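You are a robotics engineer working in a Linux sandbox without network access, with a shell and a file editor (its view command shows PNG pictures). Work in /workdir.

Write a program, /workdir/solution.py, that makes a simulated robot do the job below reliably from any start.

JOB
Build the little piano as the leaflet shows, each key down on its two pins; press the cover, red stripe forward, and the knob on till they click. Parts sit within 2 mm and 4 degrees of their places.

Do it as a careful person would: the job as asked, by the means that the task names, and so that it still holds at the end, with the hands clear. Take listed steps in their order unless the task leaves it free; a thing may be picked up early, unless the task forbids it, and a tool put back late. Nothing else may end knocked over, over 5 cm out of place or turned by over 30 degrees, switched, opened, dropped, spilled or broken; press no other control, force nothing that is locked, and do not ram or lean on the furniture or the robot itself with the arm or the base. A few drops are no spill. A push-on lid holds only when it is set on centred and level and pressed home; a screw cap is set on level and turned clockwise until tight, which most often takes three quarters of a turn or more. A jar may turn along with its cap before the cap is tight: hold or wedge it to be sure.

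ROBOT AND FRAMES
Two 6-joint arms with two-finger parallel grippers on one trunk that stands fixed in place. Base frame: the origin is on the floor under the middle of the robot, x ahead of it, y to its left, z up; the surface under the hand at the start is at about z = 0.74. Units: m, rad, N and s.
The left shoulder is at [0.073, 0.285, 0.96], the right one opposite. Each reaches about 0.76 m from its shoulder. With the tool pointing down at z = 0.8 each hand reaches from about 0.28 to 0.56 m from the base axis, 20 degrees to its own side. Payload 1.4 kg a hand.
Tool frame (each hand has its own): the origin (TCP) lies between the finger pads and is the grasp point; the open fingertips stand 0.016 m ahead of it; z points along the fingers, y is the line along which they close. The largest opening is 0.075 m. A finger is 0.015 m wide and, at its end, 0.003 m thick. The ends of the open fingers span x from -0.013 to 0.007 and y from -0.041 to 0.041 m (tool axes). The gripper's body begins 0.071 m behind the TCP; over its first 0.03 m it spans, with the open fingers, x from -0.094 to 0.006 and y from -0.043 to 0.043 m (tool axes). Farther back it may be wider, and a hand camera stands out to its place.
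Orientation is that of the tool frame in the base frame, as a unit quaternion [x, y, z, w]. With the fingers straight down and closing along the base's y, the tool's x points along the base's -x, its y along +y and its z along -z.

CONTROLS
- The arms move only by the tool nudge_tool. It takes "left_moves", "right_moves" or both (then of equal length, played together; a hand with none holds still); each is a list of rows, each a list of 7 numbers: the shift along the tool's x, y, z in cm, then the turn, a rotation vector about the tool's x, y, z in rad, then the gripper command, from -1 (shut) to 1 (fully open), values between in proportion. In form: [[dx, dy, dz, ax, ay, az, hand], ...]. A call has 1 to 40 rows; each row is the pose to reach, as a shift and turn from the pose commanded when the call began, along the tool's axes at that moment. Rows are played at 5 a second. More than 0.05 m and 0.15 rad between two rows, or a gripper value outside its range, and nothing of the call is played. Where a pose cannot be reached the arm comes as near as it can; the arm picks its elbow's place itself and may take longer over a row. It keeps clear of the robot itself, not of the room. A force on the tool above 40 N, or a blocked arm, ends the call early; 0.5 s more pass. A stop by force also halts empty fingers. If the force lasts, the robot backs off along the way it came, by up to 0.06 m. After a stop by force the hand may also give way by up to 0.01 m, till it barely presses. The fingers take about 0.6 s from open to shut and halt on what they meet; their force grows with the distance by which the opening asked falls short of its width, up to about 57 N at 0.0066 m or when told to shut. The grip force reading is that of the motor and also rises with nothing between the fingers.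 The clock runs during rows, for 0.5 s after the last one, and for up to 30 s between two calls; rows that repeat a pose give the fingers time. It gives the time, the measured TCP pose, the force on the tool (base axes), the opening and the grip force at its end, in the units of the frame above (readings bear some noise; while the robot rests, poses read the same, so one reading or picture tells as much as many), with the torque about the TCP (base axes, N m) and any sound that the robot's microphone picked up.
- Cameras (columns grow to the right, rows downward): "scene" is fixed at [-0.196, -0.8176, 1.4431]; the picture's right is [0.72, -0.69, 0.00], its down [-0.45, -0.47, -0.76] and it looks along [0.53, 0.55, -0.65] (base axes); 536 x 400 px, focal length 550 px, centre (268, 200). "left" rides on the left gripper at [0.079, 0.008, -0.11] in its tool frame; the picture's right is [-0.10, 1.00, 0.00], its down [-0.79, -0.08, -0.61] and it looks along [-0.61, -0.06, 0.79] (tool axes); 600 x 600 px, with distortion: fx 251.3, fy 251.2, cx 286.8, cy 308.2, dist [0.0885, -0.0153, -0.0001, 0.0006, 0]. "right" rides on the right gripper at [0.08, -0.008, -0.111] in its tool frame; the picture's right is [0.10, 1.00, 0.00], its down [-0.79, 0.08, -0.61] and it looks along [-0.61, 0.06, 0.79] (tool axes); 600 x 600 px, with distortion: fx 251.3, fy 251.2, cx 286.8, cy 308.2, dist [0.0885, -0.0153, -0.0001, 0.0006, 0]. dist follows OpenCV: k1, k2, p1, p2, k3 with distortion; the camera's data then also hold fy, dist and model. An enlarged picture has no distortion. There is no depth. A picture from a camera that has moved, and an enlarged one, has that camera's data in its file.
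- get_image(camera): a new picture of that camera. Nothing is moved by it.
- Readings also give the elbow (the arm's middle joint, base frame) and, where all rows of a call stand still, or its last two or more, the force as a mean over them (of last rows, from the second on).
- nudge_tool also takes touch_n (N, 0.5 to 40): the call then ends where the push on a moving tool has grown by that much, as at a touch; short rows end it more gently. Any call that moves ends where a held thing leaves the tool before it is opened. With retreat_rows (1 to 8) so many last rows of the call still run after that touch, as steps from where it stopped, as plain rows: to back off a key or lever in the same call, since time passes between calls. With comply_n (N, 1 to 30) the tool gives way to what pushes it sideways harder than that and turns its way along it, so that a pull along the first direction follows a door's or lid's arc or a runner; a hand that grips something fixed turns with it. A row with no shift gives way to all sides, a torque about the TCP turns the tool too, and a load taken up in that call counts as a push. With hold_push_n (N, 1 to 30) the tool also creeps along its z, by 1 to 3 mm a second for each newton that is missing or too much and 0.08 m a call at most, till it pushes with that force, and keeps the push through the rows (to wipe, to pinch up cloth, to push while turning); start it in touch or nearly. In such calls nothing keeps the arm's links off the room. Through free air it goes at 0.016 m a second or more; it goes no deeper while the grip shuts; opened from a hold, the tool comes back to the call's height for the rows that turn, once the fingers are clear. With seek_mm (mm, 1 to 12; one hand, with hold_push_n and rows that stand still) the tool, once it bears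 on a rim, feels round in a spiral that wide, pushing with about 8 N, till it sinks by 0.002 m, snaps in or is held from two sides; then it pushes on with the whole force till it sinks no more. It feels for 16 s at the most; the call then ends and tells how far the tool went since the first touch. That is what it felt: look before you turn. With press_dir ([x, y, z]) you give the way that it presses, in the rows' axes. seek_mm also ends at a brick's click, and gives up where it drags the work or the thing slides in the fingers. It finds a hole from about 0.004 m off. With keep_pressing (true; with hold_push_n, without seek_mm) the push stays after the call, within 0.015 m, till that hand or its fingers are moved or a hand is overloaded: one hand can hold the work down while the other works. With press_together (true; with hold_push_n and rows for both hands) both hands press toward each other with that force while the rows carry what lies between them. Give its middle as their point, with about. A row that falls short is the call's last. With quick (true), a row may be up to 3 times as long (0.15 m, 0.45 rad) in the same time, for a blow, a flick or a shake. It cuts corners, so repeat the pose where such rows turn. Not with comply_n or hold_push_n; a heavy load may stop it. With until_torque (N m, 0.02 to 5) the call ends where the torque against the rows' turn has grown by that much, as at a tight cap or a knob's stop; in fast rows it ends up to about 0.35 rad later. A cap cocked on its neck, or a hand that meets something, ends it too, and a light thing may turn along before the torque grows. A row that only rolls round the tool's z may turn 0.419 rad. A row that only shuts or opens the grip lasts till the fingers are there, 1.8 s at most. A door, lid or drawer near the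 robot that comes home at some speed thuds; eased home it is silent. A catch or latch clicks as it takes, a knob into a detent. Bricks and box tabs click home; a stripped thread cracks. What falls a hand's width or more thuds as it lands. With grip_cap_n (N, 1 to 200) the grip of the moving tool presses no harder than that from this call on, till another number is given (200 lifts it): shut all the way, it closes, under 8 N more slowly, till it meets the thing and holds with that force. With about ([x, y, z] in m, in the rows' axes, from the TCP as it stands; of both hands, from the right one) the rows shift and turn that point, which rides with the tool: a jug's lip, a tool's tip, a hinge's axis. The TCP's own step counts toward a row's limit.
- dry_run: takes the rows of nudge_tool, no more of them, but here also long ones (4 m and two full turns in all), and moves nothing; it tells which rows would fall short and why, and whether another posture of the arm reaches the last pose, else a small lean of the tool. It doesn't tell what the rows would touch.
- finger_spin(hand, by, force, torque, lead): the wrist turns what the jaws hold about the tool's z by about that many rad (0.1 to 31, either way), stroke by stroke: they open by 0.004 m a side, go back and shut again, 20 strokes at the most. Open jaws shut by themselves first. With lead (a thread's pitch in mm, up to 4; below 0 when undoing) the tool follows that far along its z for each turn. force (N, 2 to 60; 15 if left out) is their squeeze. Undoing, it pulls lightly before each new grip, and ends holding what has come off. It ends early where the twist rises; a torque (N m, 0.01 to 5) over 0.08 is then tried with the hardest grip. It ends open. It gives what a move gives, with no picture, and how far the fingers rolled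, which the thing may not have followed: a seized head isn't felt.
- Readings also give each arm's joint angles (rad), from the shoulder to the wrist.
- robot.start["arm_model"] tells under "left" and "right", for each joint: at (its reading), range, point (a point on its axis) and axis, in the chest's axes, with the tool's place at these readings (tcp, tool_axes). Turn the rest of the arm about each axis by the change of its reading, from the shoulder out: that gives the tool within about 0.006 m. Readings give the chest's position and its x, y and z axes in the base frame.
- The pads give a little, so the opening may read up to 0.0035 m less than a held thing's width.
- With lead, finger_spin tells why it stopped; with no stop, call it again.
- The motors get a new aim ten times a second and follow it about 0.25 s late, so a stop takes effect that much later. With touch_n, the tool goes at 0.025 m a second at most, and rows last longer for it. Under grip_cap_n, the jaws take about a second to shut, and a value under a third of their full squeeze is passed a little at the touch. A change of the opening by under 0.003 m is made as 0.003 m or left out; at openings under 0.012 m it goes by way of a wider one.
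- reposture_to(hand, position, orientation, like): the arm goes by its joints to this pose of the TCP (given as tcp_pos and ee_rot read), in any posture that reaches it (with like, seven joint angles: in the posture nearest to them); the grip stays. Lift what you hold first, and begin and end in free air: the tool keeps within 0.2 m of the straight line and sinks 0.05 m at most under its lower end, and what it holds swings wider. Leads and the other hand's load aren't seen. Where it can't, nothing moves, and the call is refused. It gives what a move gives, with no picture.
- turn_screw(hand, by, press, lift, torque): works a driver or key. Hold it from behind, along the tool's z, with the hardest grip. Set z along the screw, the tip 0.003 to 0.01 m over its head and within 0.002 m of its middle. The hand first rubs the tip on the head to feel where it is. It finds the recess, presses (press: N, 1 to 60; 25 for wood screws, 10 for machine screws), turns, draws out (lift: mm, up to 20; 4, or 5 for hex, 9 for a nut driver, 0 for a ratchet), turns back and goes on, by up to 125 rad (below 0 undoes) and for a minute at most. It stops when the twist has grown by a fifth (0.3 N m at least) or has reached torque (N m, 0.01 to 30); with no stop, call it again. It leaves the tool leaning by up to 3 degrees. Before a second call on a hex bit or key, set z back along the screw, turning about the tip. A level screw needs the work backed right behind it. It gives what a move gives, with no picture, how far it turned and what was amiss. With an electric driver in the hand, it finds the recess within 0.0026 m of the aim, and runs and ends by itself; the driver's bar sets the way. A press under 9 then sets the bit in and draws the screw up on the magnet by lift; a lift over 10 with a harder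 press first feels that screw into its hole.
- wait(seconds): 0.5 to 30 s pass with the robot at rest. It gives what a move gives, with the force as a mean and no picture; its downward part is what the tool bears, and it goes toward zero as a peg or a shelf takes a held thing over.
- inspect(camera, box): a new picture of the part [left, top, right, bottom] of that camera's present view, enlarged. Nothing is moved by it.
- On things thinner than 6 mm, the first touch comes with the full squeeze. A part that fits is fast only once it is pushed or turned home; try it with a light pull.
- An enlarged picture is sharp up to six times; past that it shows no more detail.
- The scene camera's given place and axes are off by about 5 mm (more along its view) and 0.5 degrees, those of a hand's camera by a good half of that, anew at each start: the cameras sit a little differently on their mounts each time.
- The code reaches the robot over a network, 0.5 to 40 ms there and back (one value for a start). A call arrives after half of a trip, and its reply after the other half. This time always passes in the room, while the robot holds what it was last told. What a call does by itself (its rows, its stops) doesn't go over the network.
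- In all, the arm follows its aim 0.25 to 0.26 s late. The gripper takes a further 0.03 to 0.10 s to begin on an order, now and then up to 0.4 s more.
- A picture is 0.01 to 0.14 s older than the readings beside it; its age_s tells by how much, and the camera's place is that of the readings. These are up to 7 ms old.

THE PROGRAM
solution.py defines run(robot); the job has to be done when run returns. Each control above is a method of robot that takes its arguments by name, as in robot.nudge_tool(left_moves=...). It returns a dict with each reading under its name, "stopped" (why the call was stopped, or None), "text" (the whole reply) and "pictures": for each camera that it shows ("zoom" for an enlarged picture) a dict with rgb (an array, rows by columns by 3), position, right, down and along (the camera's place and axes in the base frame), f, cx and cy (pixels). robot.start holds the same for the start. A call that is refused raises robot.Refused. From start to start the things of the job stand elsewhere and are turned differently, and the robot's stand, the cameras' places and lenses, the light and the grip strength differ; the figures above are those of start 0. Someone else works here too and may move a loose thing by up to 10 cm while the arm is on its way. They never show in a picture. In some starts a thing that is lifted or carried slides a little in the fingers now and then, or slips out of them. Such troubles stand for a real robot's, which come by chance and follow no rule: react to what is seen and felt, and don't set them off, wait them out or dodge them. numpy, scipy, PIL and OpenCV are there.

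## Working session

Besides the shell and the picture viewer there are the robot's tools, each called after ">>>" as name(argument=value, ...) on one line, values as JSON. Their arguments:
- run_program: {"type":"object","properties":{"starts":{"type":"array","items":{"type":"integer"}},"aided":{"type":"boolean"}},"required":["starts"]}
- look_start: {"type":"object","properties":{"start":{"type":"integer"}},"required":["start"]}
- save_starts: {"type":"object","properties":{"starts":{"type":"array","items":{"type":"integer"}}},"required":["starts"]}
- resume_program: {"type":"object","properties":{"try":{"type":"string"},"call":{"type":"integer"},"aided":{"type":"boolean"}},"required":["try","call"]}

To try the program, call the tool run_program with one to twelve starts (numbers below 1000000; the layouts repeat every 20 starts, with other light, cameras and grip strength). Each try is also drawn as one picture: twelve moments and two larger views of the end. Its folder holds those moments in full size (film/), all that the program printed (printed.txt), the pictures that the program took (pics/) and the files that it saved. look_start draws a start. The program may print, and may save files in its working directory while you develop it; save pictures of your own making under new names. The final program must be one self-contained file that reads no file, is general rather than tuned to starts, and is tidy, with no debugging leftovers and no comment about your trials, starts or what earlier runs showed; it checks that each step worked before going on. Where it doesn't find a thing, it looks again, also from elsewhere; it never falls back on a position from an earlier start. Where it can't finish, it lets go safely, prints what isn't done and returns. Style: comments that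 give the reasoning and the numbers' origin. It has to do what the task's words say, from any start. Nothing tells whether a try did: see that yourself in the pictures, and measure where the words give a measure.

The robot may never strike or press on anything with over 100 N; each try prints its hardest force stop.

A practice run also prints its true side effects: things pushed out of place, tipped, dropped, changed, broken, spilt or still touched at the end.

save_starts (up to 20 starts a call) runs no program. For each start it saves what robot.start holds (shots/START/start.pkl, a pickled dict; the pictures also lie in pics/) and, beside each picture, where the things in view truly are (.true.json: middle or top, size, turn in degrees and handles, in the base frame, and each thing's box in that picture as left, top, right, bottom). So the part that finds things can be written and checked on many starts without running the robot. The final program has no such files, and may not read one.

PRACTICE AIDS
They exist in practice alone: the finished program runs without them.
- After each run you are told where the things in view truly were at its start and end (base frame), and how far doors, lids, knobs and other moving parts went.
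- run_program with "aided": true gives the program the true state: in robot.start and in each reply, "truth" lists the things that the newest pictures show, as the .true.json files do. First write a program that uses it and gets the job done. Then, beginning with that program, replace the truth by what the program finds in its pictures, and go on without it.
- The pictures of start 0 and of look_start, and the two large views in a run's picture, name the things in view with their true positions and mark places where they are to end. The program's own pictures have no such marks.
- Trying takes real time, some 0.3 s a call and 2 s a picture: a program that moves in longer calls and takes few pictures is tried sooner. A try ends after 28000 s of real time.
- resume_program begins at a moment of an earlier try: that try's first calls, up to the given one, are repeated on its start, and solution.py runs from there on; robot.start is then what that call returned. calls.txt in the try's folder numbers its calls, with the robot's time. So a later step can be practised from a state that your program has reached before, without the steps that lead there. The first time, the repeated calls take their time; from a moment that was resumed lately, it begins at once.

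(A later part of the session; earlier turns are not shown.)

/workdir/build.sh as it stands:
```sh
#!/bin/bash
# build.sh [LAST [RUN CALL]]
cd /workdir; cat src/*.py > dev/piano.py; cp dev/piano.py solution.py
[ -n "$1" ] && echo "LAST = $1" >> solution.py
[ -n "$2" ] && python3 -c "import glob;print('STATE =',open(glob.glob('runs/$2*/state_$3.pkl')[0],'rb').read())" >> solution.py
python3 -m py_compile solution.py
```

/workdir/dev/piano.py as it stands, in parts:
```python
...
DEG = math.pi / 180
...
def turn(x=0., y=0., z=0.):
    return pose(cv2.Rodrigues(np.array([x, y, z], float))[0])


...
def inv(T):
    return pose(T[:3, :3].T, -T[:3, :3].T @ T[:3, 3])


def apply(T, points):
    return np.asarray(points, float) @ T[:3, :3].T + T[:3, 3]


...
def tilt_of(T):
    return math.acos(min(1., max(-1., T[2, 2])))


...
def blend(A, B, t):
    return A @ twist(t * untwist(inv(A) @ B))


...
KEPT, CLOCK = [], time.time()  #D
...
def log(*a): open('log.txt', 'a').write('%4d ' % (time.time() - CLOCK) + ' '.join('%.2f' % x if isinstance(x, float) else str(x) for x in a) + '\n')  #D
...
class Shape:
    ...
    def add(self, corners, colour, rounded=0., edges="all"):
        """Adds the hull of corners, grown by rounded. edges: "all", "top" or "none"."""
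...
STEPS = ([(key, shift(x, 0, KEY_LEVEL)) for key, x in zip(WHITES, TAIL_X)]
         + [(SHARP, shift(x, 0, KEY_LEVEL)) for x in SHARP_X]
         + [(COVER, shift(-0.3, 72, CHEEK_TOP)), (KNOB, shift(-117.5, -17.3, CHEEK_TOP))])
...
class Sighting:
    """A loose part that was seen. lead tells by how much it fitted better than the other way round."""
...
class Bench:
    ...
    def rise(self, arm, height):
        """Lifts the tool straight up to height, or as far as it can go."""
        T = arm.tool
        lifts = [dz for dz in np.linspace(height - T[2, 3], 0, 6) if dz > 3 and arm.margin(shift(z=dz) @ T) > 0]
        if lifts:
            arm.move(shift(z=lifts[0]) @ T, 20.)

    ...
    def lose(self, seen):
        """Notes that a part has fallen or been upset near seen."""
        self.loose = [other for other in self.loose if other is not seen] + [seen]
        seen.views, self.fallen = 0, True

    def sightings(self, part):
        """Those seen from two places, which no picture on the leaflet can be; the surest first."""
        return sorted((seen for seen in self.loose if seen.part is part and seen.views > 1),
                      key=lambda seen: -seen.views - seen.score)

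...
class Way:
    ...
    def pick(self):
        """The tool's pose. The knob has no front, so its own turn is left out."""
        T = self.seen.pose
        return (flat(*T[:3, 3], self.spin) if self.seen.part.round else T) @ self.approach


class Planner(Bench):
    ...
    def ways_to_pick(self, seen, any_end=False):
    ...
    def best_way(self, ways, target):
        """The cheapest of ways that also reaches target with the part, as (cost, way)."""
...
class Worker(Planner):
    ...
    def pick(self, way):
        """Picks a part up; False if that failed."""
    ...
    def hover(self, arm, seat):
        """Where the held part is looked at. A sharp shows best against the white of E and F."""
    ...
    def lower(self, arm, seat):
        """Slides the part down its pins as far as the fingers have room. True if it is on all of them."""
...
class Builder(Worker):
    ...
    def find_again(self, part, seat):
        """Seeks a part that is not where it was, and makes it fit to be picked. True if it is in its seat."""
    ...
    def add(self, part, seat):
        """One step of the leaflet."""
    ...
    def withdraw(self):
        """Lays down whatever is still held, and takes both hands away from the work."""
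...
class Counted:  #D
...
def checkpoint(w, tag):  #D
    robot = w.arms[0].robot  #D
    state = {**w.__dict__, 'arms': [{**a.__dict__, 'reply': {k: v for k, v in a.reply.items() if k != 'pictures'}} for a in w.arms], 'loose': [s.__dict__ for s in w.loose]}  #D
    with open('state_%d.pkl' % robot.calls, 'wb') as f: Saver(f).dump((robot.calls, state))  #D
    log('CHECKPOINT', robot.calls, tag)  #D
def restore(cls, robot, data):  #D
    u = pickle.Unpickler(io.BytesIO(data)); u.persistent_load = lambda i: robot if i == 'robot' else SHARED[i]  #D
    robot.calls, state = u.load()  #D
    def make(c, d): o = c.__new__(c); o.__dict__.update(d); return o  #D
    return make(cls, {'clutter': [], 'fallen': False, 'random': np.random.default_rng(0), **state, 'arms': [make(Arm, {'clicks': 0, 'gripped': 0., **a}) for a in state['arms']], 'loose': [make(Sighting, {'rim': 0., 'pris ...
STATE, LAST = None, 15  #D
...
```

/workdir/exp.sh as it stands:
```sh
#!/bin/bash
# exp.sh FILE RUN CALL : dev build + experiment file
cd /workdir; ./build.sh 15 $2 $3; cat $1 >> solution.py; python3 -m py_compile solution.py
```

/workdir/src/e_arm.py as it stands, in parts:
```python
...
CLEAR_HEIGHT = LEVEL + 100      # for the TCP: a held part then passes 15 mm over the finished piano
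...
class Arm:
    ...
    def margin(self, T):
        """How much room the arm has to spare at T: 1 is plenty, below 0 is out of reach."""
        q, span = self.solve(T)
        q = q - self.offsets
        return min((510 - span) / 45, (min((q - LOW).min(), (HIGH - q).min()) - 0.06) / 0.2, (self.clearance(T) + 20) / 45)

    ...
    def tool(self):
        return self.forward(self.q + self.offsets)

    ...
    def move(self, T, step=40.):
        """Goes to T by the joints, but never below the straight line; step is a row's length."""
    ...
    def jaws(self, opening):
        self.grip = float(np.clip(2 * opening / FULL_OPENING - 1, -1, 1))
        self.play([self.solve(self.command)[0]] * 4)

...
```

```bash
cd /workdir; cat > dev/xe.py <<'E'

def drop(w, part, seat, rng):
    target = w.bed @ seat
    for _ in range(3):
        if not w.sightings(part): w.find_again(part, seat)
        way = min((w.best_way(w.ways_to_pick(s), target) for s in w.sightings(part)), key=lambda o: o[0])[1]
        if way is None: way = w.ways_to_pick(w.sightings(part)[0], True)[0]
        if w.pick(way): break
    else: return
    arm = way.arm
    w.rise(arm, CLEAR_HEIGHT)
    stage, angle = rng.uniform(0.1, 1.), rng.uniform(-1, 1) * TILT
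    P = blend(arm.tool, w.hover(arm, seat), stage); P[2, 3] = max(P[2, 3], CLEAR_HEIGHT - 10)
    for f in (1, -1, 0.5, -0.5, 0):
        if arm.margin(P @ turn(x=angle * f)) > 0.1: break
    arm.move(P @ turn(x=angle * f))
    at = arm.tool @ inv(arm.grasp); arm.part = None
    arm.jaws(part.width + 14)
    w.lose(Sighting(part, at, 0.))
    arm.jaws(75); w.rise(arm, CLEAR_HEIGHT + 30)
    log('DROPPED', part.name, stage, angle * f / DEG, apply(at, part.middle))
TILT = 0.7
_locate = Builder.locate
def locate(self, part, point):
    T = _locate(self, part, point)
    name = {'sharp': 'sharp key', 'cover': 'key cover', 'knob': 'volume knob'}.get(part.name, part.name.lower() + ' note key')
    arm = max(self.arms, key=lambda a: abs(abs(a.tool[1, 3]) - 430) + abs(a.tool[2, 3] - 980))
    c = [t for t in arm.robot.get_image(camera=arm.side).get('truth', []) if t['name'] == name]
    p = point[:2] if T is None else apply(T, part.middle)[:2]
    t = min(c, key=lambda t: np.linalg.norm(np.array(t['centre'][:2]) * 1e3 - p), default=None)
    log('TRUTH', t and (np.array(t['centre']) * 1e3, t['tilt'], t['yaw']), 'found', T is not None and (round(tilt_of(T) / DEG), round(math.degrees(math.atan2(T[1, 0], T[0, 0])))))
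    return T
Builder.locate = locate
def run(robot):
    w = restore(Builder, Counted(robot), STATE); rng = np.random.default_rng(SEED)
    try:
        for part, seat in STEPS[len(w.piano) - 1:LAST]:
            checkpoint(w, part.name)
            try:
                if not w.fallen: drop(w, part, seat, rng); checkpoint(w, 'dropped')
            except Slipped:
                a = next(a for a in w.arms if a.part); w.lose(Sighting(part, a.tool @ inv(a.grasp), 0.)); a.part = None; a.jaws(75); log('DROPPED by itself')
            w.add(part, seat)
        print('built')
    except Stuck as e:
        print(e); log('STUCK', e)
    finally:
        pickle.dump(KEPT, open('kept.pkl', 'wb'))
    w.withdraw()
E
cat > dev/lr.py <<'E'
import sys,glob,re
for d in sorted(glob.glob('/workdir/runs/%s*'%sys.argv[1])):
    print('==',d.split('/')[-1])
    for l in open(d+'/log.txt'):
        w=l[5:].split()
        if not w: continue
        s=re.sub(r'\s+',' ',l[5:].strip()).replace('array','').replace('[ ','[')
        s=re.sub(r'(\d)\.\d?(?=[\] ,])',r'\1',s)
        if w[0]=='CHECKPOINT' and w[2]=='dropped': print('@'+w[1],end=' ')
        elif w[0]=='DROPPED': print('\nDROP',' '.join(w[1:2]),end=' ')
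        elif w[0]=='hunt': print('h%s'%re.findall(r'\] (-?\d\.\d+)',l)[0],end=' ')
        elif w[0]=='located': print('L',w[1],re.findall(r'\[.*?\]',s)[0],end=' ')
        elif w[0]=='TRUTH': print('T'+s[5:],end=' | ')
        elif w[0]=='hold' and len(w)>2 and w[2] in('left','right'): print('H',w[1],w[2],re.findall(r'\[.*?\]',s)[0],end=' ')
        elif w[0] in('gripped','taken','meeting'): print(w[0][:4],w[1],end=' ')
        elif w[0]=='at' and w[1]=='hold' and 'True' in l: print('HALT',s,end=' ')
        elif w[0]=='PLAY' and 'snap' not in l: print('!',s[5:110],end=' ')
        elif w[0] in('SLIPPED','STUCK'): print('!',s,end=' ')
        elif w[0]=='set': print('set',end=' ')
        elif w[0]=='survey': print('s',end='')
        elif w[0]=='pick': print(' P',end=' ')
        elif w[0]=='felt': print('f'+w[1],end=' ')
    print()
E
(cat dev/xe.py; echo "SEED=1") > /tmp/x.py; ./exp.sh /tmp/x.py 042_start35 421
```

```text
(no output)
```

>>> resume_program(try="042_start35", call=421, aided=true)

```text
start 35: the program ran to its end; ended at 1547 s after 382 calls; force stops 0; side effects: none; picture: runs/051_start35/film.png
truly, at the start (base frame, m): key bed middle [0.446, -0.057, 0.765], turned -89.0 degrees; c note key middle [0.37, 0.238, 0.752], turned -1.0 degrees; sharp key middle [0.465, -0.264, 0.758], turned -86.0 degrees; d note key middle [0.578, 0.238, 0.752], turned 1.0 degrees; sharp key middle [0.466, -0.31, 0.758], turned -89.0 degrees; e note key middle [0.318, 0.238, 0.752], turned 1.0 degrees; f note key middle [0.474, 0.238, 0.752], turned 2.0 degrees; sharp key middle [0.468, -0.356, 0.758], turned -88.0 degrees; g note key middle [0.422, 0.238, 0.752], turned 0.0 degrees; sharp key middle [0.469, -0.402, 0.758],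 turned -90.0 degrees; a note key middle [0.526, 0.238, 0.752], turned -1.0 degrees; sharp key middle [0.47, -0.448, 0.758], turned -87.0 degrees; b note key middle [0.32, -0.34, 0.752], turned -179.0 degrees; top c note key middle [0.372, -0.338, 0.752], turned -177.0 degrees; key cover middle [0.58, -0.352, 0.754], turned -88.0 degrees; volume knob middle [0.448, 0.363, 0.753], turned -90.0 degrees
truly, at the end (base frame, m): key bed middle [0.391, -0.004, 0.765], turned -86.0 degrees; c note key middle [0.381, 0.062, 0.767], turned -86.0 degrees; sharp key middle [0.465, -0.264, 0.758], turned -86.0 degrees; d note key middle [0.382, 0.039, 0.767], turned -86.0 degrees; sharp key middle [0.466, -0.31, 0.758], turned -89.0 degrees; e note key middle [0.383, 0.015, 0.767], turned -86.0 degrees; f note key middle [0.385, -0.008, 0.767], turned -87.0 degrees; sharp key middle [0.468, -0.356, 0.758], turned -88.0 degrees; g note key middle [0.386, -0.032, 0.767], turned -86.0 degrees; sharp key middle [0.469, -0.402, 0.758], turned -90.0 degrees; a note key middle [0.388, -0.055, 0.767], turned -86.0 degrees; sharp key middle [0.427, -0.146, 0.746], turned 92.0 degrees; b note key middle [0.389, -0.079, 0.767], turned -86.0 degrees; top c note key middle [0.391, -0.102, 0.767], turned -86.0 degrees; key cover middle [0.58, -0.352, 0.754], turned -88.0 degrees; volume knob middle [0.448, 0.363, 0.753], turned -90.0 degrees
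the sharp would not go in
```

```bash
cd /workdir; python3 dev/lr.py 051 | cut -c1-1500; grep -n "DROPPED" -A28 runs/051*/log.txt | cut -c1-200 | head -60
```

```text
== 051_start35
 P 
DROP sharp @437 h0.42 h0.32 L 0.36 [414 -158 746] T (([428, -155, 746]), 90, 71.0) found (89, -135) | H 21.15 right [270 90 0] h0.45 L 0.49 [414 -158 747] T (([427, -154, 746]), 90, 91.0) found (90, 162) | H 20.15 right [270 90 0] h0.20 L 0.25 [414 -153 752] T (([427, -146, 746]), 90, 92.0) found (166, 93) | H 21.42 right [180 90 0] h0.20 L 0.24 [413 -153 752] T (([427, -146, 746]), 90, 92.0) found (165, 92) | H 21.34 right [180 90 0] h0.21 L 0.26 [413 -153 752] T (([427, -146, 746]), 90, 92.0) found (166, 93) | H 21.44 right [180 90 0] h0.19 L 0.25 [413 -153 752] T (([427, -146, 746]), 90, 92.0) found (166, 93) | H 21.55 right [180 90 0] h0.21 L 0.25 [415 -153 752] T (([427, -146, 746]), 90, 92.0) found (165, 93) | H 21.75 right [180 90 0] h0.20 L 0.26 [413 -153 752] T (([427, -146, 746]), 90, 92.0) found (166, 93) | H 21.49 right [180 90 0] h0.20 L 0.26 [413 -153 752] T (([427, -146, 746]), 90, 92.0) found (166, 93) | H 21.37 right [180 90 0] h0.18 L 0.23 [415 -153 752] T (([427, -146, 746]), 90, 92.0) found False | h0.20 L 0.24 [413 -153 752] T (([427, -146, 746]), 90, 92.0) found (168, 92) | H 20.46 right [180 90 0] h0.20 L 0.24 [413 -153 752] T (([427, -146, 746]), 90, 92.0) found False | h0.19 L 0.23 [414 -153 752] T (([427, -146, 746]), 90, 92.0) found False | h0.18 L 0.25 [412 -153 752] T (([427, -146, 746]), 90, 92.0) found (168, 93) | H 20.83 right [180 90 0] h0.19 L 0.26 [414 -153 752 ] T (([427, -146, 746]), 90, 92.0) found (166, 93) | H 21.87 right [180 90 0] h0.
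9:  13 DROPPED sharp 0.56 36.13 [ 409.6 -206.8  829.5]
10-  13 CHECKPOINT 437 dropped
11-  32 hunt sharp 5 [ 409.6 -206.8] 0.42 [ 395.6 -146.2  744.4   59.9   62.6  -72.8]
12-  52 hunt sharp 5 [ 414.9 -159.2  746.7] 0.32 [ 395.1 -145.7  747.4   68.6   72.8  -67.9]
13-  57 located 0.36 [ 414.6 -158.9  746.3] [-100.    -1.5    1.3] ['0.36/0', '0.35/0', '0.33/22', '0.24/179']
14-  61 TRUTH (array([ 428., -155.,  746.]), 90, 71.0) found (89, -135)
15-  62 hold 21.15 right 18.90 [270.  90.   0.] [ -2.9  39.4 -91.9] 27.60 55.88
16-  65    land [ 0.4 -0.7 -1.2] [ 2.8 -5.9  3.1 -1.4 -1.3 -0.4] 391
17-  67    at hold [  0.6   3.  -14.4  -0.4  -0.1   0.5] False
18-  91 hunt sharp 5 [ 414.6 -158.9] 0.45 [ 395.5 -145.3  748.9   67.6   71.9  -68.9]
19-  96 located 0.49 [ 414.9 -158.6  747.8] [-100.    -2.3   -0.8] ['0.49/0', '0.48/1', '0.36/122', '0.36/179']
20- 100 TRUTH (array([ 427., -154.,  746.]), 90, 91.0) found (90, 162)
21- 101 hold 20.15 right 18.90 [270.  90.   0.] [ -3.4  41.3 -91. ] 27.60 55.88
22- 103    land [ 0.5 -0.3 -0.1] [ 1.8 -3.6  0.6  2.3  2.3 -1.8] 392
23- 105    at hold [ 1.2  0.6 -2.5  0.3 -0.  -0. ] False
24- 124 hunt sharp 5 [ 414.9 -158.6] 0.20 [ 396.2 -150.7  765.9  119.6  124.8  -14.6]
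25- 126 located 0.25 [ 414.8 -153.4  752.1] [-24.4  -2.7 -97. ] ['0.25/0', '0.24/175', '0.23/175', '0.22/179']
26- 129 TRUTH (array([ 427., -146.,  746.]), 90, 92.0) found (166, 93)
27- 129 hold 21.42 right 18.90 [180.  90.   0.] [ -3.3  17.1 -98.5] 12.20 40.48
28- 132    land [0.1 0.5 0.2] [ 1.1 -1.8 -1.7  5.1  2.1 -0.9] 407
29- 133    at hold [ 2.5  0.9  1.8 -0.2  0.3 -0.2] False
30- 148 hunt sharp 5 [ 414.8 -153.4] 0.20 [ 395.5 -153.9  738.7   -4.8   -6.5  -87.3]
31- 151 located 0.24 [ 413.7 -153.5  752.8] [-25.6   0.2 -96.7] ['0.24/0', '0.24/0', '0.24/0', '0.24/173']
32- 153 TRUTH (array([ 427., -146.,  746.]), 90, 92.0) found (165, 92)
33- 154 hold 21.34 right 18.90 [180.  90.   0.] [ -0.4  16.  -98.7] 12.20 40.48
34- 156    land [-0.7  0.6  0.1] [ 0.6 -3.2  0.3  1.7  1.2 -3.1] 399
35- 157    at hold [ 1.4  2.4 -0.3 -0.2  0.2 -0.4] False
36- 173 hunt sharp 5 [ 413.7 -153.5] 0.21 [ 394.9 -150.7  765.8  119.1  124.3  -14.9]
37- 175 located 0.26 [ 413.6 -153.2  752.2] [-23.5  -3.1 -97.1] ['0.26/0', '0.24/175', '0.23/179', '0.22/179']
```

```bash
cd /workdir; ls; wc -l src/*.py; cat build.sh; cat exp.sh; ls runs | tail -30
```

```text
__pycache__
build.sh
dev
exp.sh
pics
runs
shots
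solution.py
src
start0
view
    79 src/a_geom.py
    35 src/b_pic.py
   288 src/c_fit.py
   125 src/d_things.py
   243 src/e_arm.py
   225 src/f_look.py
   200 src/g_bench.py
   206 src/h_plan.py
   466 src/i_work.py
   172 src/j_fallen.py
   236 src/k_build.py
    14 src/l_run.py
    22 src/y_dev.py
    21 src/z_run.py
  2332 total
#!/bin/bash
# build.sh [LAST [RUN CALL]]
cd /workdir; cat src/*.py > dev/piano.py; cp dev/piano.py solution.py
[ -n "$1" ] && echo "LAST = $1" >> solution.py
[ -n "$2" ] && python3 -c "import glob;print('STATE =',open(glob.glob('runs/$2*/state_$3.pkl')[0],'rb').read())" >> solution.py
python3 -m py_compile solution.py
#!/bin/bash
# exp.sh FILE RUN CALL : dev build + experiment file
cd /workdir; ./build.sh 15 $2 $3; cat $1 >> solution.py; python3 -m py_compile solution.py
038_start32
039_start26
040_start26
041_start31
042_start33
042_start34
042_start35
042_start36
042_start37
042_start38
042_start39
042_start51
043_start38
044_start100
044_start101
044_start102
044_start103
044_start104
044_start106
044_start107
044_start112
044_start117
044_start118
045_start36
046_start106
047_start103
048_start35
049_start102
050_start107
051_start35
```

```bash
cd /workdir; cat src/a_*.py src/b_*.py src/c_*.py
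```

```text
import math
from contextlib import suppress
from itertools import product, takewhile

import cv2
import numpy as np
from scipy.optimize import least_squares
from scipy.spatial import ConvexHull, cKDTree
from scipy.spatial.transform import Rotation

# ----------------------------------------------------------------------------------------
# Poses: 4 x 4 matrices, millimetres and radians
# ----------------------------------------------------------------------------------------

DEG = math.pi / 180


def pose(rotation=np.eye(3), position=(0, 0, 0)):
    T = np.eye(4)
    T[:3, :3], T[:3, 3] = rotation, position
    return T


def shift(x=0., y=0., z=0.):
    return pose(position=(x, y, z))


def turn(x=0., y=0., z=0.):
    return pose(cv2.Rodrigues(np.array([x, y, z], float))[0])


def twist(v):
    """The pose for a shift v[:3] and a rotation vector v[3:]."""
    return shift(*v[:3]) @ turn(*v[3:])


def untwist(T):
    return np.r_[T[:3, 3], Rotation.from_matrix(T[:3, :3]).as_rotvec()]


def inv(T):
    return pose(T[:3, :3].T, -T[:3, :3].T @ T[:3, 3])


def apply(T, points):
    return np.asarray(points, float) @ T[:3, :3].T + T[:3, 3]


def unit(v):
    v = np.asarray(v, float)
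    return v / np.maximum(np.linalg.norm(v, axis=-1, keepdims=True), 1e-12)


def flat(x, y, z, yaw):
    return shift(x, y, z) @ turn(z=yaw)


def yaw_of(T):
    return math.atan2(T[1, 0] - T[0, 1], T[0, 0] + T[1, 1])


def tilt_of(T):
    return math.acos(min(1., max(-1., T[2, 2])))


def wrap(angle):
    return (angle + math.pi) % (2 * math.pi) - math.pi


def blend(A, B, t):
    return A @ twist(t * untwist(inv(A) @ B))


import time, pickle  #D
KEPT, CLOCK = [], time.time()  #D
np.set_printoptions(precision=1, suppress=True, linewidth=200)  #D
def log(*a): open('log.txt', 'a').write('%4d ' % (time.time() - CLOCK) + ' '.join('%.2f' % x if isinstance(x, float) else str(x) for x in a) + '\n')  #D
def keep(tag, view, pictures, *a): KEPT.append((tag, view.camera, view.arm.mount, view.arm.width, [{**p.__dict__, 'rgb': cv2.imencode('.jpg', p.rgb.astype(np.uint8), [1, 97, cv2.IMWRITE_JPEG_SAMPLING_FACTOR, cv2.IMWRITE_JPEG_SAMPLING_FACTOR_444])[1]} for p in pictures], *a))  #D
def brief(T): v = untwist(T); return np.r_[v[:3], np.degrees(v[3:])]  #D
# ----------------------------------------------------------------------------------------
# Pictures
# ----------------------------------------------------------------------------------------

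class Picture:
    """One picture with its lens. Points are given in the camera's frame."""

    def __init__(self, data):
        self.rgb = np.ascontiguousarray(data["rgb"][..., :3]).astype(np.float32)
        self.size = np.array(self.rgb.shape[1::-1])
        self.focal = np.array([data["f"], data.get("fy", data["f"])])
        self.centre = np.array([data["cx"], data["cy"]]) - 0.5    # pixels count from their middles
        self.dist = data.get("dist")
        self.scale = max(1., data["f"] / 251)       # its enlargement

    def pixels(self, points):
        depth = np.maximum(points[..., 2], 1e-3)
        x, y = np.clip(points[..., 0] / depth, -2, 2), np.clip(points[..., 1] / depth, -2, 2)
        if self.dist is not None:
            k1, k2, p1, p2, k3 = self.dist
            r2 = np.minimum(x * x + y * y, 4)
            k = 1 + r2 * (k1 + r2 * (k2 + r2 * k3))
            x, y = (x * k + 2 * p1 * x * y + p2 * (r2 + 2 * x * x),
                    y * k + p1 * (r2 + 2 * y * y) + 2 * p2 * x * y)
        return np.stack([x, y], -1) * self.focal + self.centre

    def inside(self, pixels, margin):
        return ((pixels > margin) & (pixels < self.size - 1 - margin)).all(-1)

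    def colours(self, pixels):
        pixels = pixels.astype(np.float32)
        return cv2.remap(self.rgb, pixels[..., 0], pixels[..., 1], cv2.INTER_LINEAR,
                         borderMode=cv2.BORDER_REPLICATE)


# ----------------------------------------------------------------------------------------
# Finding the pose of a known shape from its edges
# ----------------------------------------------------------------------------------------

# The things' usual colours in the hand cameras. Only the steps between them are looked for,
# so the light may differ. FLOOR is whatever a thing lies on, and is read from the picture.
COLOURS = np.array([
    (0, 0, 0), (52, 78, 125), (140, 42, 46), (52, 115, 62), (215, 213, 205), (36, 34, 33),
    (205, 105, 45), (200, 62, 62), (40, 40, 40), (40, 38, 36), (40, 38, 36),
    (175, 72, 70), (198, 127, 82), (214, 190, 75), (88, 143, 92), (82, 156, 168), (74, 93, 166),
    (126, 78, 161)], float)
FLOOR, BLUE, FELT, BOARD, WHITE, BLACK, ORANGE, STRIPE, GRIPPER, CAP, GLOSS, NOTE = range(12)
SIDE_SHADE = 0.6            # upright faces get about this share of the light
# Brightness and two colour differences; brightness counts half, since shadows change it too.
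OPPONENT = np.array([[0.29, 0.29, 0.29], [0.71, -0.71, 0], [0.41, 0.41, -0.82]]).T


def tone(rgb):
    return np.log(rgb + 12) @ OPPONENT


def tint(rgb):
    """The colour differences alone, in which a lamp's white reflection does not show."""
    return rgb @ (OPPONENT * [0, 0.025, 0.025])


def box(x0, x1, y0, y1, z0, z1):
    return np.array([(x, y, z) for x in (x0, x1) for y in (y0, y1) for z in (z0, z1)], float)


def drum(x, y, radius, z0, z1, sides=12):
    """An upright prism whose sides touch the circle."""
    angles, r = np.arange(sides) * 2 * math.pi / sides, radius / math.cos(math.pi / sides)
    return np.array([(x + r * math.cos(a), y + r * math.sin(a), z) for a in angles for z in (z0, z1)])


class Shape:
    """A thing made of convex solids, with points spread along their edges."""

    def __init__(self, step):
        self.step, self.solids, self.edges = step, [], np.zeros((0, 10))

    def add(self, corners, colour, rounded=0., edges="all"):
        """Adds the hull of corners, grown by rounded. edges: "all", "top" or "none"."""
        hull = ConvexHull(corners)
        normals = [hull.equations[:, :3]]
        top = corners[:, 2].max() - 1e-6
        rows = [self.edges]
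        for i, neighbours in enumerate(hull.neighbors):
            for k, j in enumerate(neighbours):
                n1, n2 = hull.equations[i, :3], hull.equations[j, :3]
                if j < i or n1 @ n2 > 0.9999:
                    continue
                a, b = corners[np.delete(hull.simplices[i], k)]
                if rounded:
                    normals.append([unit(n1 + n2)])
                if edges == "all" or edges == "top" and min(a[2], b[2]) > top:
                    length = np.linalg.norm(b - a)      # short edges tell much, so they get more points
                    count = max(1, round(length / self.step), min(10, round(2 * length / self.step)))
                    rows.append([[*(a + (b - a) * t), *unit(b - a), *unit(n1 + n2), rounded]
                                 for t in (np.arange(count) + 0.5) / count])
        normals = np.unique(np.vstack(normals).round(6), axis=0)
        paints = 2 * colour + ((normals[:, 2] < 0.5) & (not rounded) & (edges == "all"))
        reach = (corners @ normals.T).max(0) + rounded
        self.solids.append((corners + rounded * np.sign(corners - corners.mean(0)), normals, reach, paints))
        self.edges = np.vstack(rows)
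        return self

    @property
    def corners(self):
        return np.vstack([solid[0] for solid in self.solids])


def merged(body):
    """One shape for the search, from a list of (shape, shift)."""
    whole = Shape(1.)
    whole.solids = [(corners + P[:3, 3], normals, reach + normals @ P[:3, 3], paints)
                    for shape, P in body for corners, normals, reach, paints in shape.solids]
    return whole


def cast(scene, points):
    """Depth and paint of what the camera sees towards each point; scene: (shape, pose) pairs."""
    rays = points / points[:, 2:]
    u, v = rays[:, 0].copy(), rays[:, 1].copy()
    depth, paint = np.full(len(rays), 1e9), np.full(len(rays), 2 * FLOOR)
    for shape, T in scene:
        eye = inv(T)[:3, 3]
        for corners, normals, reach, paints in shape.solids:
            c = apply(T, corners)
            if c[:, 2].max() < 1:
                continue
            i = np.arange(len(rays))
            if c[:, 2].min() > 1:
                c = c[:, :2] / c[:, 2:]
                low, high = c.min(0), c.max(0)
                i = i[(u > low[0]) & (u < high[0]) & (v > low[1]) & (v < high[1])]
                if not len(i):
                    continue
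            slope = rays[i] @ (T[:3, :3] @ normals.T) + 1e-12
            t = (reach - normals @ eye) / slope
            entries = np.where(slope < 0, t, -1e9)
            entry = entries.max(1)
            hit = (entry < np.where(slope > 0, t, 1e9).min(1)) & (entry > 0) & (entry < depth[i])
            depth[i[hit]], paint[i[hit]] = entry[hit], paints[entries[hit].argmax(1)]
    return depth, paint


class EdgeMatch:
    """Where the edges that a body should show lie in one picture.

    body is a list of (shape, pose in the body) and T its pose in the camera; others are the
    things around it. Each edge is looked for up to reach pixels to either side.
    """

    def __init__(self, picture, body, T, others, reach):
        placed = [(shape, T @ P) for shape, P in body]
        X, along, out, radius = (np.vstack(column) for column in zip(*[
            (apply(P, s.edges[:, :3]), s.edges[:, 3:6] @ P[:3, :3].T, s.edges[:, 6:9] @ P[:3, :3].T,
             s.edges[:, 9:]) for s, P in placed]))
        across = unit(np.cross(along, X))
        across *= np.where((across * out).sum(1) < 0, -1, 1)[:, None]
        X = X + radius * across             # the outline of a rounded edge
        i = np.flatnonzero((X[:, 2] > 25) & picture.inside(picture.pixels(X), 8))

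        # An edge counts if nothing hides it and each of its sides shows one paint for 3 pixels.
        pixel = X[i, 2:] / picture.focal[0]
        near, far = np.maximum(1.2 * pixel, 0.4) * across[i], np.maximum(3 * pixel, 0.8) * across[i]
        depth, paint = cast(placed + others, np.vstack([X[i] + d for d in (0, -near, near, -far, far)]))
        paint = paint.reshape(5, -1)
        clean = ((depth[:len(i)] > X[i, 2] - 1.5 - 2 * radius[i, 0]) & (paint[1] != paint[2])
                 & (paint[1] == paint[3]) & (paint[2] == paint[4]))
        i, inner, outer = i[clean], paint[1, clean], paint[2, clean]
        self.expected, self.index, self.facing, self.found = 0, i[:0], np.zeros((0, 2)), np.zeros(0, bool)
        self.rows, self.offsets, self.points = np.zeros((0, 6)), np.zeros(0), np.zeros((0, 3))
        if len(i) < 3:
            return
        X, along, across = X[i], along[i], across[i]
        at = picture.pixels(X)
        tangent = picture.pixels(X + along) - at
        normal = unit(tangent[:, ::-1] * [-1, 1])
        gain = ((picture.pixels(X + 0.2 * across) - at) * normal).sum(1) / 0.2      # pixels per mm
        normal, gain = normal * np.sign(gain)[:, None], np.abs(gain)
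        tangent = unit(tangent) * np.clip(0.4 * np.linalg.norm(tangent, axis=1), 0.5, 2)[:, None]
        steps = np.arange(-int(reach) - 5., int(reach) + 6)
        line = at[:, None] + normal[:, None] * steps[:, None]
        profile = sum(picture.colours(line + k * tangent[:, None]) for k in (-2, -1, 0, 1, 2)) / 5

        tones, t = tone(np.stack([COLOURS, SIDE_SHADE * COLOURS], 1).reshape(-1, 3)), tone(profile)
        wanted = tones[inner] - tones[outer]
        glossy = np.isin([inner // 2, outer // 2], (GLOSS, CAP))
        on_floor = outer == 2 * FLOOR
        if on_floor.any():
            floor = t[:, -2:].mean(1)
            floor[np.linalg.norm(tones[inner] - floor, axis=1) < 0.3] = np.median(floor[on_floor], axis=0)
            wanted[on_floor] = (tones[inner] - floor)[on_floor]
            # A sharp's faces mirror lamps and floor and may be of any grey: its outline is where
            # the floor's colour ends.
            outline = on_floor & glossy[0]
            unlike = np.linalg.norm((t - floor[:, None])[outline], axis=2, keepdims=True)
            t[outline], wanted[outline] = np.tanh(unlike / 0.4) * [0.4, 0, 0], (0.4, 0, 0)
        contrast = np.linalg.norm(wanted, axis=1)

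        seen = (t[:, :-4] + t[:, 1:-3] - t[:, 3:-1] - t[:, 4:]) / 2
        strength = (seen * unit(wanted)[:, None]).sum(2)
        # Any step will do at its other edges, but they lie so close that the search has to be narrow.
        shiny = (glossy.all(0) | np.isin([inner, outer], (2 * GLOSS, 2 * CAP)).any(0)) & ~on_floor
        strength[shiny], contrast[shiny] = np.linalg.norm(seen[shiny], axis=2), 0.7 * (reach < 3.5 * picture.scale ** 0.7)
        peak = (strength[:, 3:-3] >= strength[:, 2:-4]) & (strength[:, 3:-3] >= strength[:, 4:-2])
        likeness = np.maximum(strength / (np.linalg.norm(seen, axis=2) + 1e-6), 0)
        merit = (np.minimum(strength / (0.5 * contrast[:, None] + 1e-6), 1) * likeness ** 2)[:, 3:-3] * peak
        best = (merit * (1 - 0.4 * (steps[5:-5] / (reach + 1)) ** 2)).argmax(1)
        n = np.arange(len(i))
        usable = contrast > 0.3
        found = usable & (merit[n, best] > 0.3)
        # A fold may not show at all, nor a key's shaded or mirroring side against a tray.
        faint = (inner // 2 == outer // 2) | glossy.all(0) | np.isin(inner, (2 * WHITE + 1, 2 * GLOSS + 1))
        usable &= found | ~faint

        # To a fraction of a pixel: the middle of the slope between the two colours.
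        window = profile[n[:, None], best[:, None] + np.arange(2, 9)]
        level = (window * (window[:, :2].sum(1) - window[:, -2:].sum(1))[:, None]).sum(2)
        slope = np.maximum(level[:, :-1] - level[:, 1:], 0) ** 2
        offsets = steps[5:-5][best] + slope @ np.arange(-2.5, 3) / (slope.sum(1) + 1e-9)

        points, across = apply(inv(T), X), across @ T[:3, :3]
        self.rows = (gain[:, None] * np.hstack([across, np.cross(points, across)]))[found]
        self.offsets, self.points, self.index = offsets[found], points[found], i[found]
        self.facing = unit(across[usable, :2]) ** 2
        self.expected, self.at, self.normal, self.found = usable.sum(), at[usable], normal[usable], found[usable]


class Fit:
    """The pose in the camera at which a body's edges fit the pictures best.

    guess is where it is thought to be; spread tells how well (mm along and rad about the body's
    axes, at the point pivot). The search narrows by the steps of reaches, given in pixels of
    the plain view.
    """

    def __init__(self, pictures, body, guess, spread, others, reaches, pivot=(0, 0, 0), start=None):
        centre = shift(*pivot)
        body = [(shape, inv(centre) @ P) for shape, P in body]
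        prior = np.diag(1 / np.array(spread, float) ** 2)
        guess = guess @ centre
        T = guess if start is None else start @ centre
        for reach in reaches:
            self.matches = [EdgeMatch(p, body, T, others, reach * p.scale ** min(1, 0.3 + reach / 8))
                            for p in pictures]
            reach *= max(p.scale for p in pictures) ** min(1, 0.3 + reach / 8)
            rows = np.vstack([m.rows for m in self.matches])
            offsets = np.concatenate([m.offsets for m in self.matches])
            pull, move = prior @ untwist(inv(T) @ guess), np.zeros(6)
            # Errors along an edge go together, so that a point is worth about one pixel.
            for scale in np.geomspace(reach, max(0.45, reach / 6), 6):
                weights = 1 / (1 + ((offsets - rows @ move) / scale) ** 2) ** 2 / max(1., reach / 3) ** 2
                information = rows.T @ (rows * weights[:, None]) + prior
                move = np.linalg.solve(information, rows.T @ (weights * offsets) + pull)
            T = T @ twist(move)
        self.pose, self.covariance = T @ inv(centre), np.linalg.inv(information)
        # A long thing fits along its sides wherever it is slid, so the score is the share of
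        # edge points met among those across x or among those across y, whichever is less.
        facing = np.vstack([m.facing for m in self.matches])
        met = np.concatenate([m.found for m in self.matches])
        met[met] = np.abs(offsets - rows @ move) < np.maximum(1.2, 0.35 * np.linalg.norm(rows[:, :3], axis=1))
        self.shares = facing[met].sum(0) / (facing.sum(0) + 4)
        self.score, self.support = self.shares.min(), (facing[met].sum(0) * self.shares)


class Pattern:
    """How a shape looks from above on a plain floor, to be searched for at every turn."""

    def __init__(self, shape, cell, turns, span=2 * math.pi, border=9., look=tone):
        self.look = look
        low, high = shape.corners.min(0), shape.corners.max(0)
        self.middle, self.size, self.cell = (low + high) / 2, (high - low) / 2, cell
        self.yaws = np.arange(turns) * span / turns
        n = math.ceil((np.linalg.norm((high - low)[:2]) / 2 + border) / cell)
        grid = np.stack(np.meshgrid(*[np.arange(-n, n + 1.) * cell] * 2, [0]), -1).reshape(-1, 3)
        colours = COLOURS.copy()
        colours[FLOOR] = (135, 128, 98)
        self.kernels = []
        for yaw in self.yaws:
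            T = turn(x=math.pi) @ shift(z=-5000) @ turn(z=yaw) @ shift(*-self.middle)
            paint = cast([(shape, T)], grid * [1, -1, 1] + [0, 0, 5000])[1].reshape(2 * n + 1, -1)
            disc = cv2.getStructuringElement(cv2.MORPH_ELLIPSE, (2 * round(border / cell) + 1,) * 2)
            mask = cv2.dilate((paint > 1).astype(np.float32), disc)
            look = cv2.GaussianBlur(self.look(colours[paint // 2]).astype(np.float32), (0, 0), 1.)
            look = (look - look[mask > 0].mean(0)) * mask[..., None]
            self.kernels.append((mask, look / np.linalg.norm(look)))

    def search(self, picture, camera, blockers, centre, radius, count, least):
        """The best places within radius of the floor's point centre, by normalised correlation.

        Gives (score, pose) pairs, in the frame in which camera and centre are given.
        """
        extent = radius + self.cell * (len(self.kernels[0][0]) // 2)
        ticks = np.arange(-extent, extent, self.cell)
        world = np.stack(np.meshgrid(ticks, ticks, [self.middle[2]]), -1)[:, :, 0] + centre
        points = apply(inv(camera), world)
        pixels = picture.pixels(points)
        seen = (points[..., 2] > 40) & picture.inside(pixels, 1)
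        seen[seen] = cast(blockers, points[seen])[1] == 2 * FLOOR
        if seen.sum() < 100:
            return []
        look = self.look(picture.colours(pixels)).astype(np.float32)
        look[~seen] = np.median(look[seen], axis=0)
        look = cv2.GaussianBlur(look - look[seen].mean(0), (0, 0), 0.8)
        stack = np.dstack([look, (look ** 2).sum(2)])
        scores = []
        for mask, kernel in self.kernels:
            sums = cv2.filter2D(stack, -1, mask, borderType=cv2.BORDER_CONSTANT)
            energy = sums[..., 3] - (sums[..., :3] ** 2).sum(2) / mask.sum()
            product = sum(cv2.filter2D(look[..., c], -1, kernel[..., c], borderType=cv2.BORDER_CONSTANT)
                          for c in range(3))
            scores.append(product / np.sqrt(np.maximum(energy, 0) + 0.01 * mask.sum()))
        best, which = np.max(scores, axis=0), np.argmax(scores, axis=0)
        best[~seen | (np.hypot(ticks, ticks[:, None]) > radius)] = 0
        places = []
        while len(places) < count and best.max() > least:
            at = np.unravel_index(best.argmax(), best.shape)
            T = flat(*world[at], self.yaws[which[at]]) @ shift(*-self.middle)
            places.append((best[at], T))
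            local = apply(inv(T), world) - self.middle
            best[(np.abs(local[..., :2]) < np.maximum(0.8 * self.size[:2], 11)).all(2)] = 0
        return places
```

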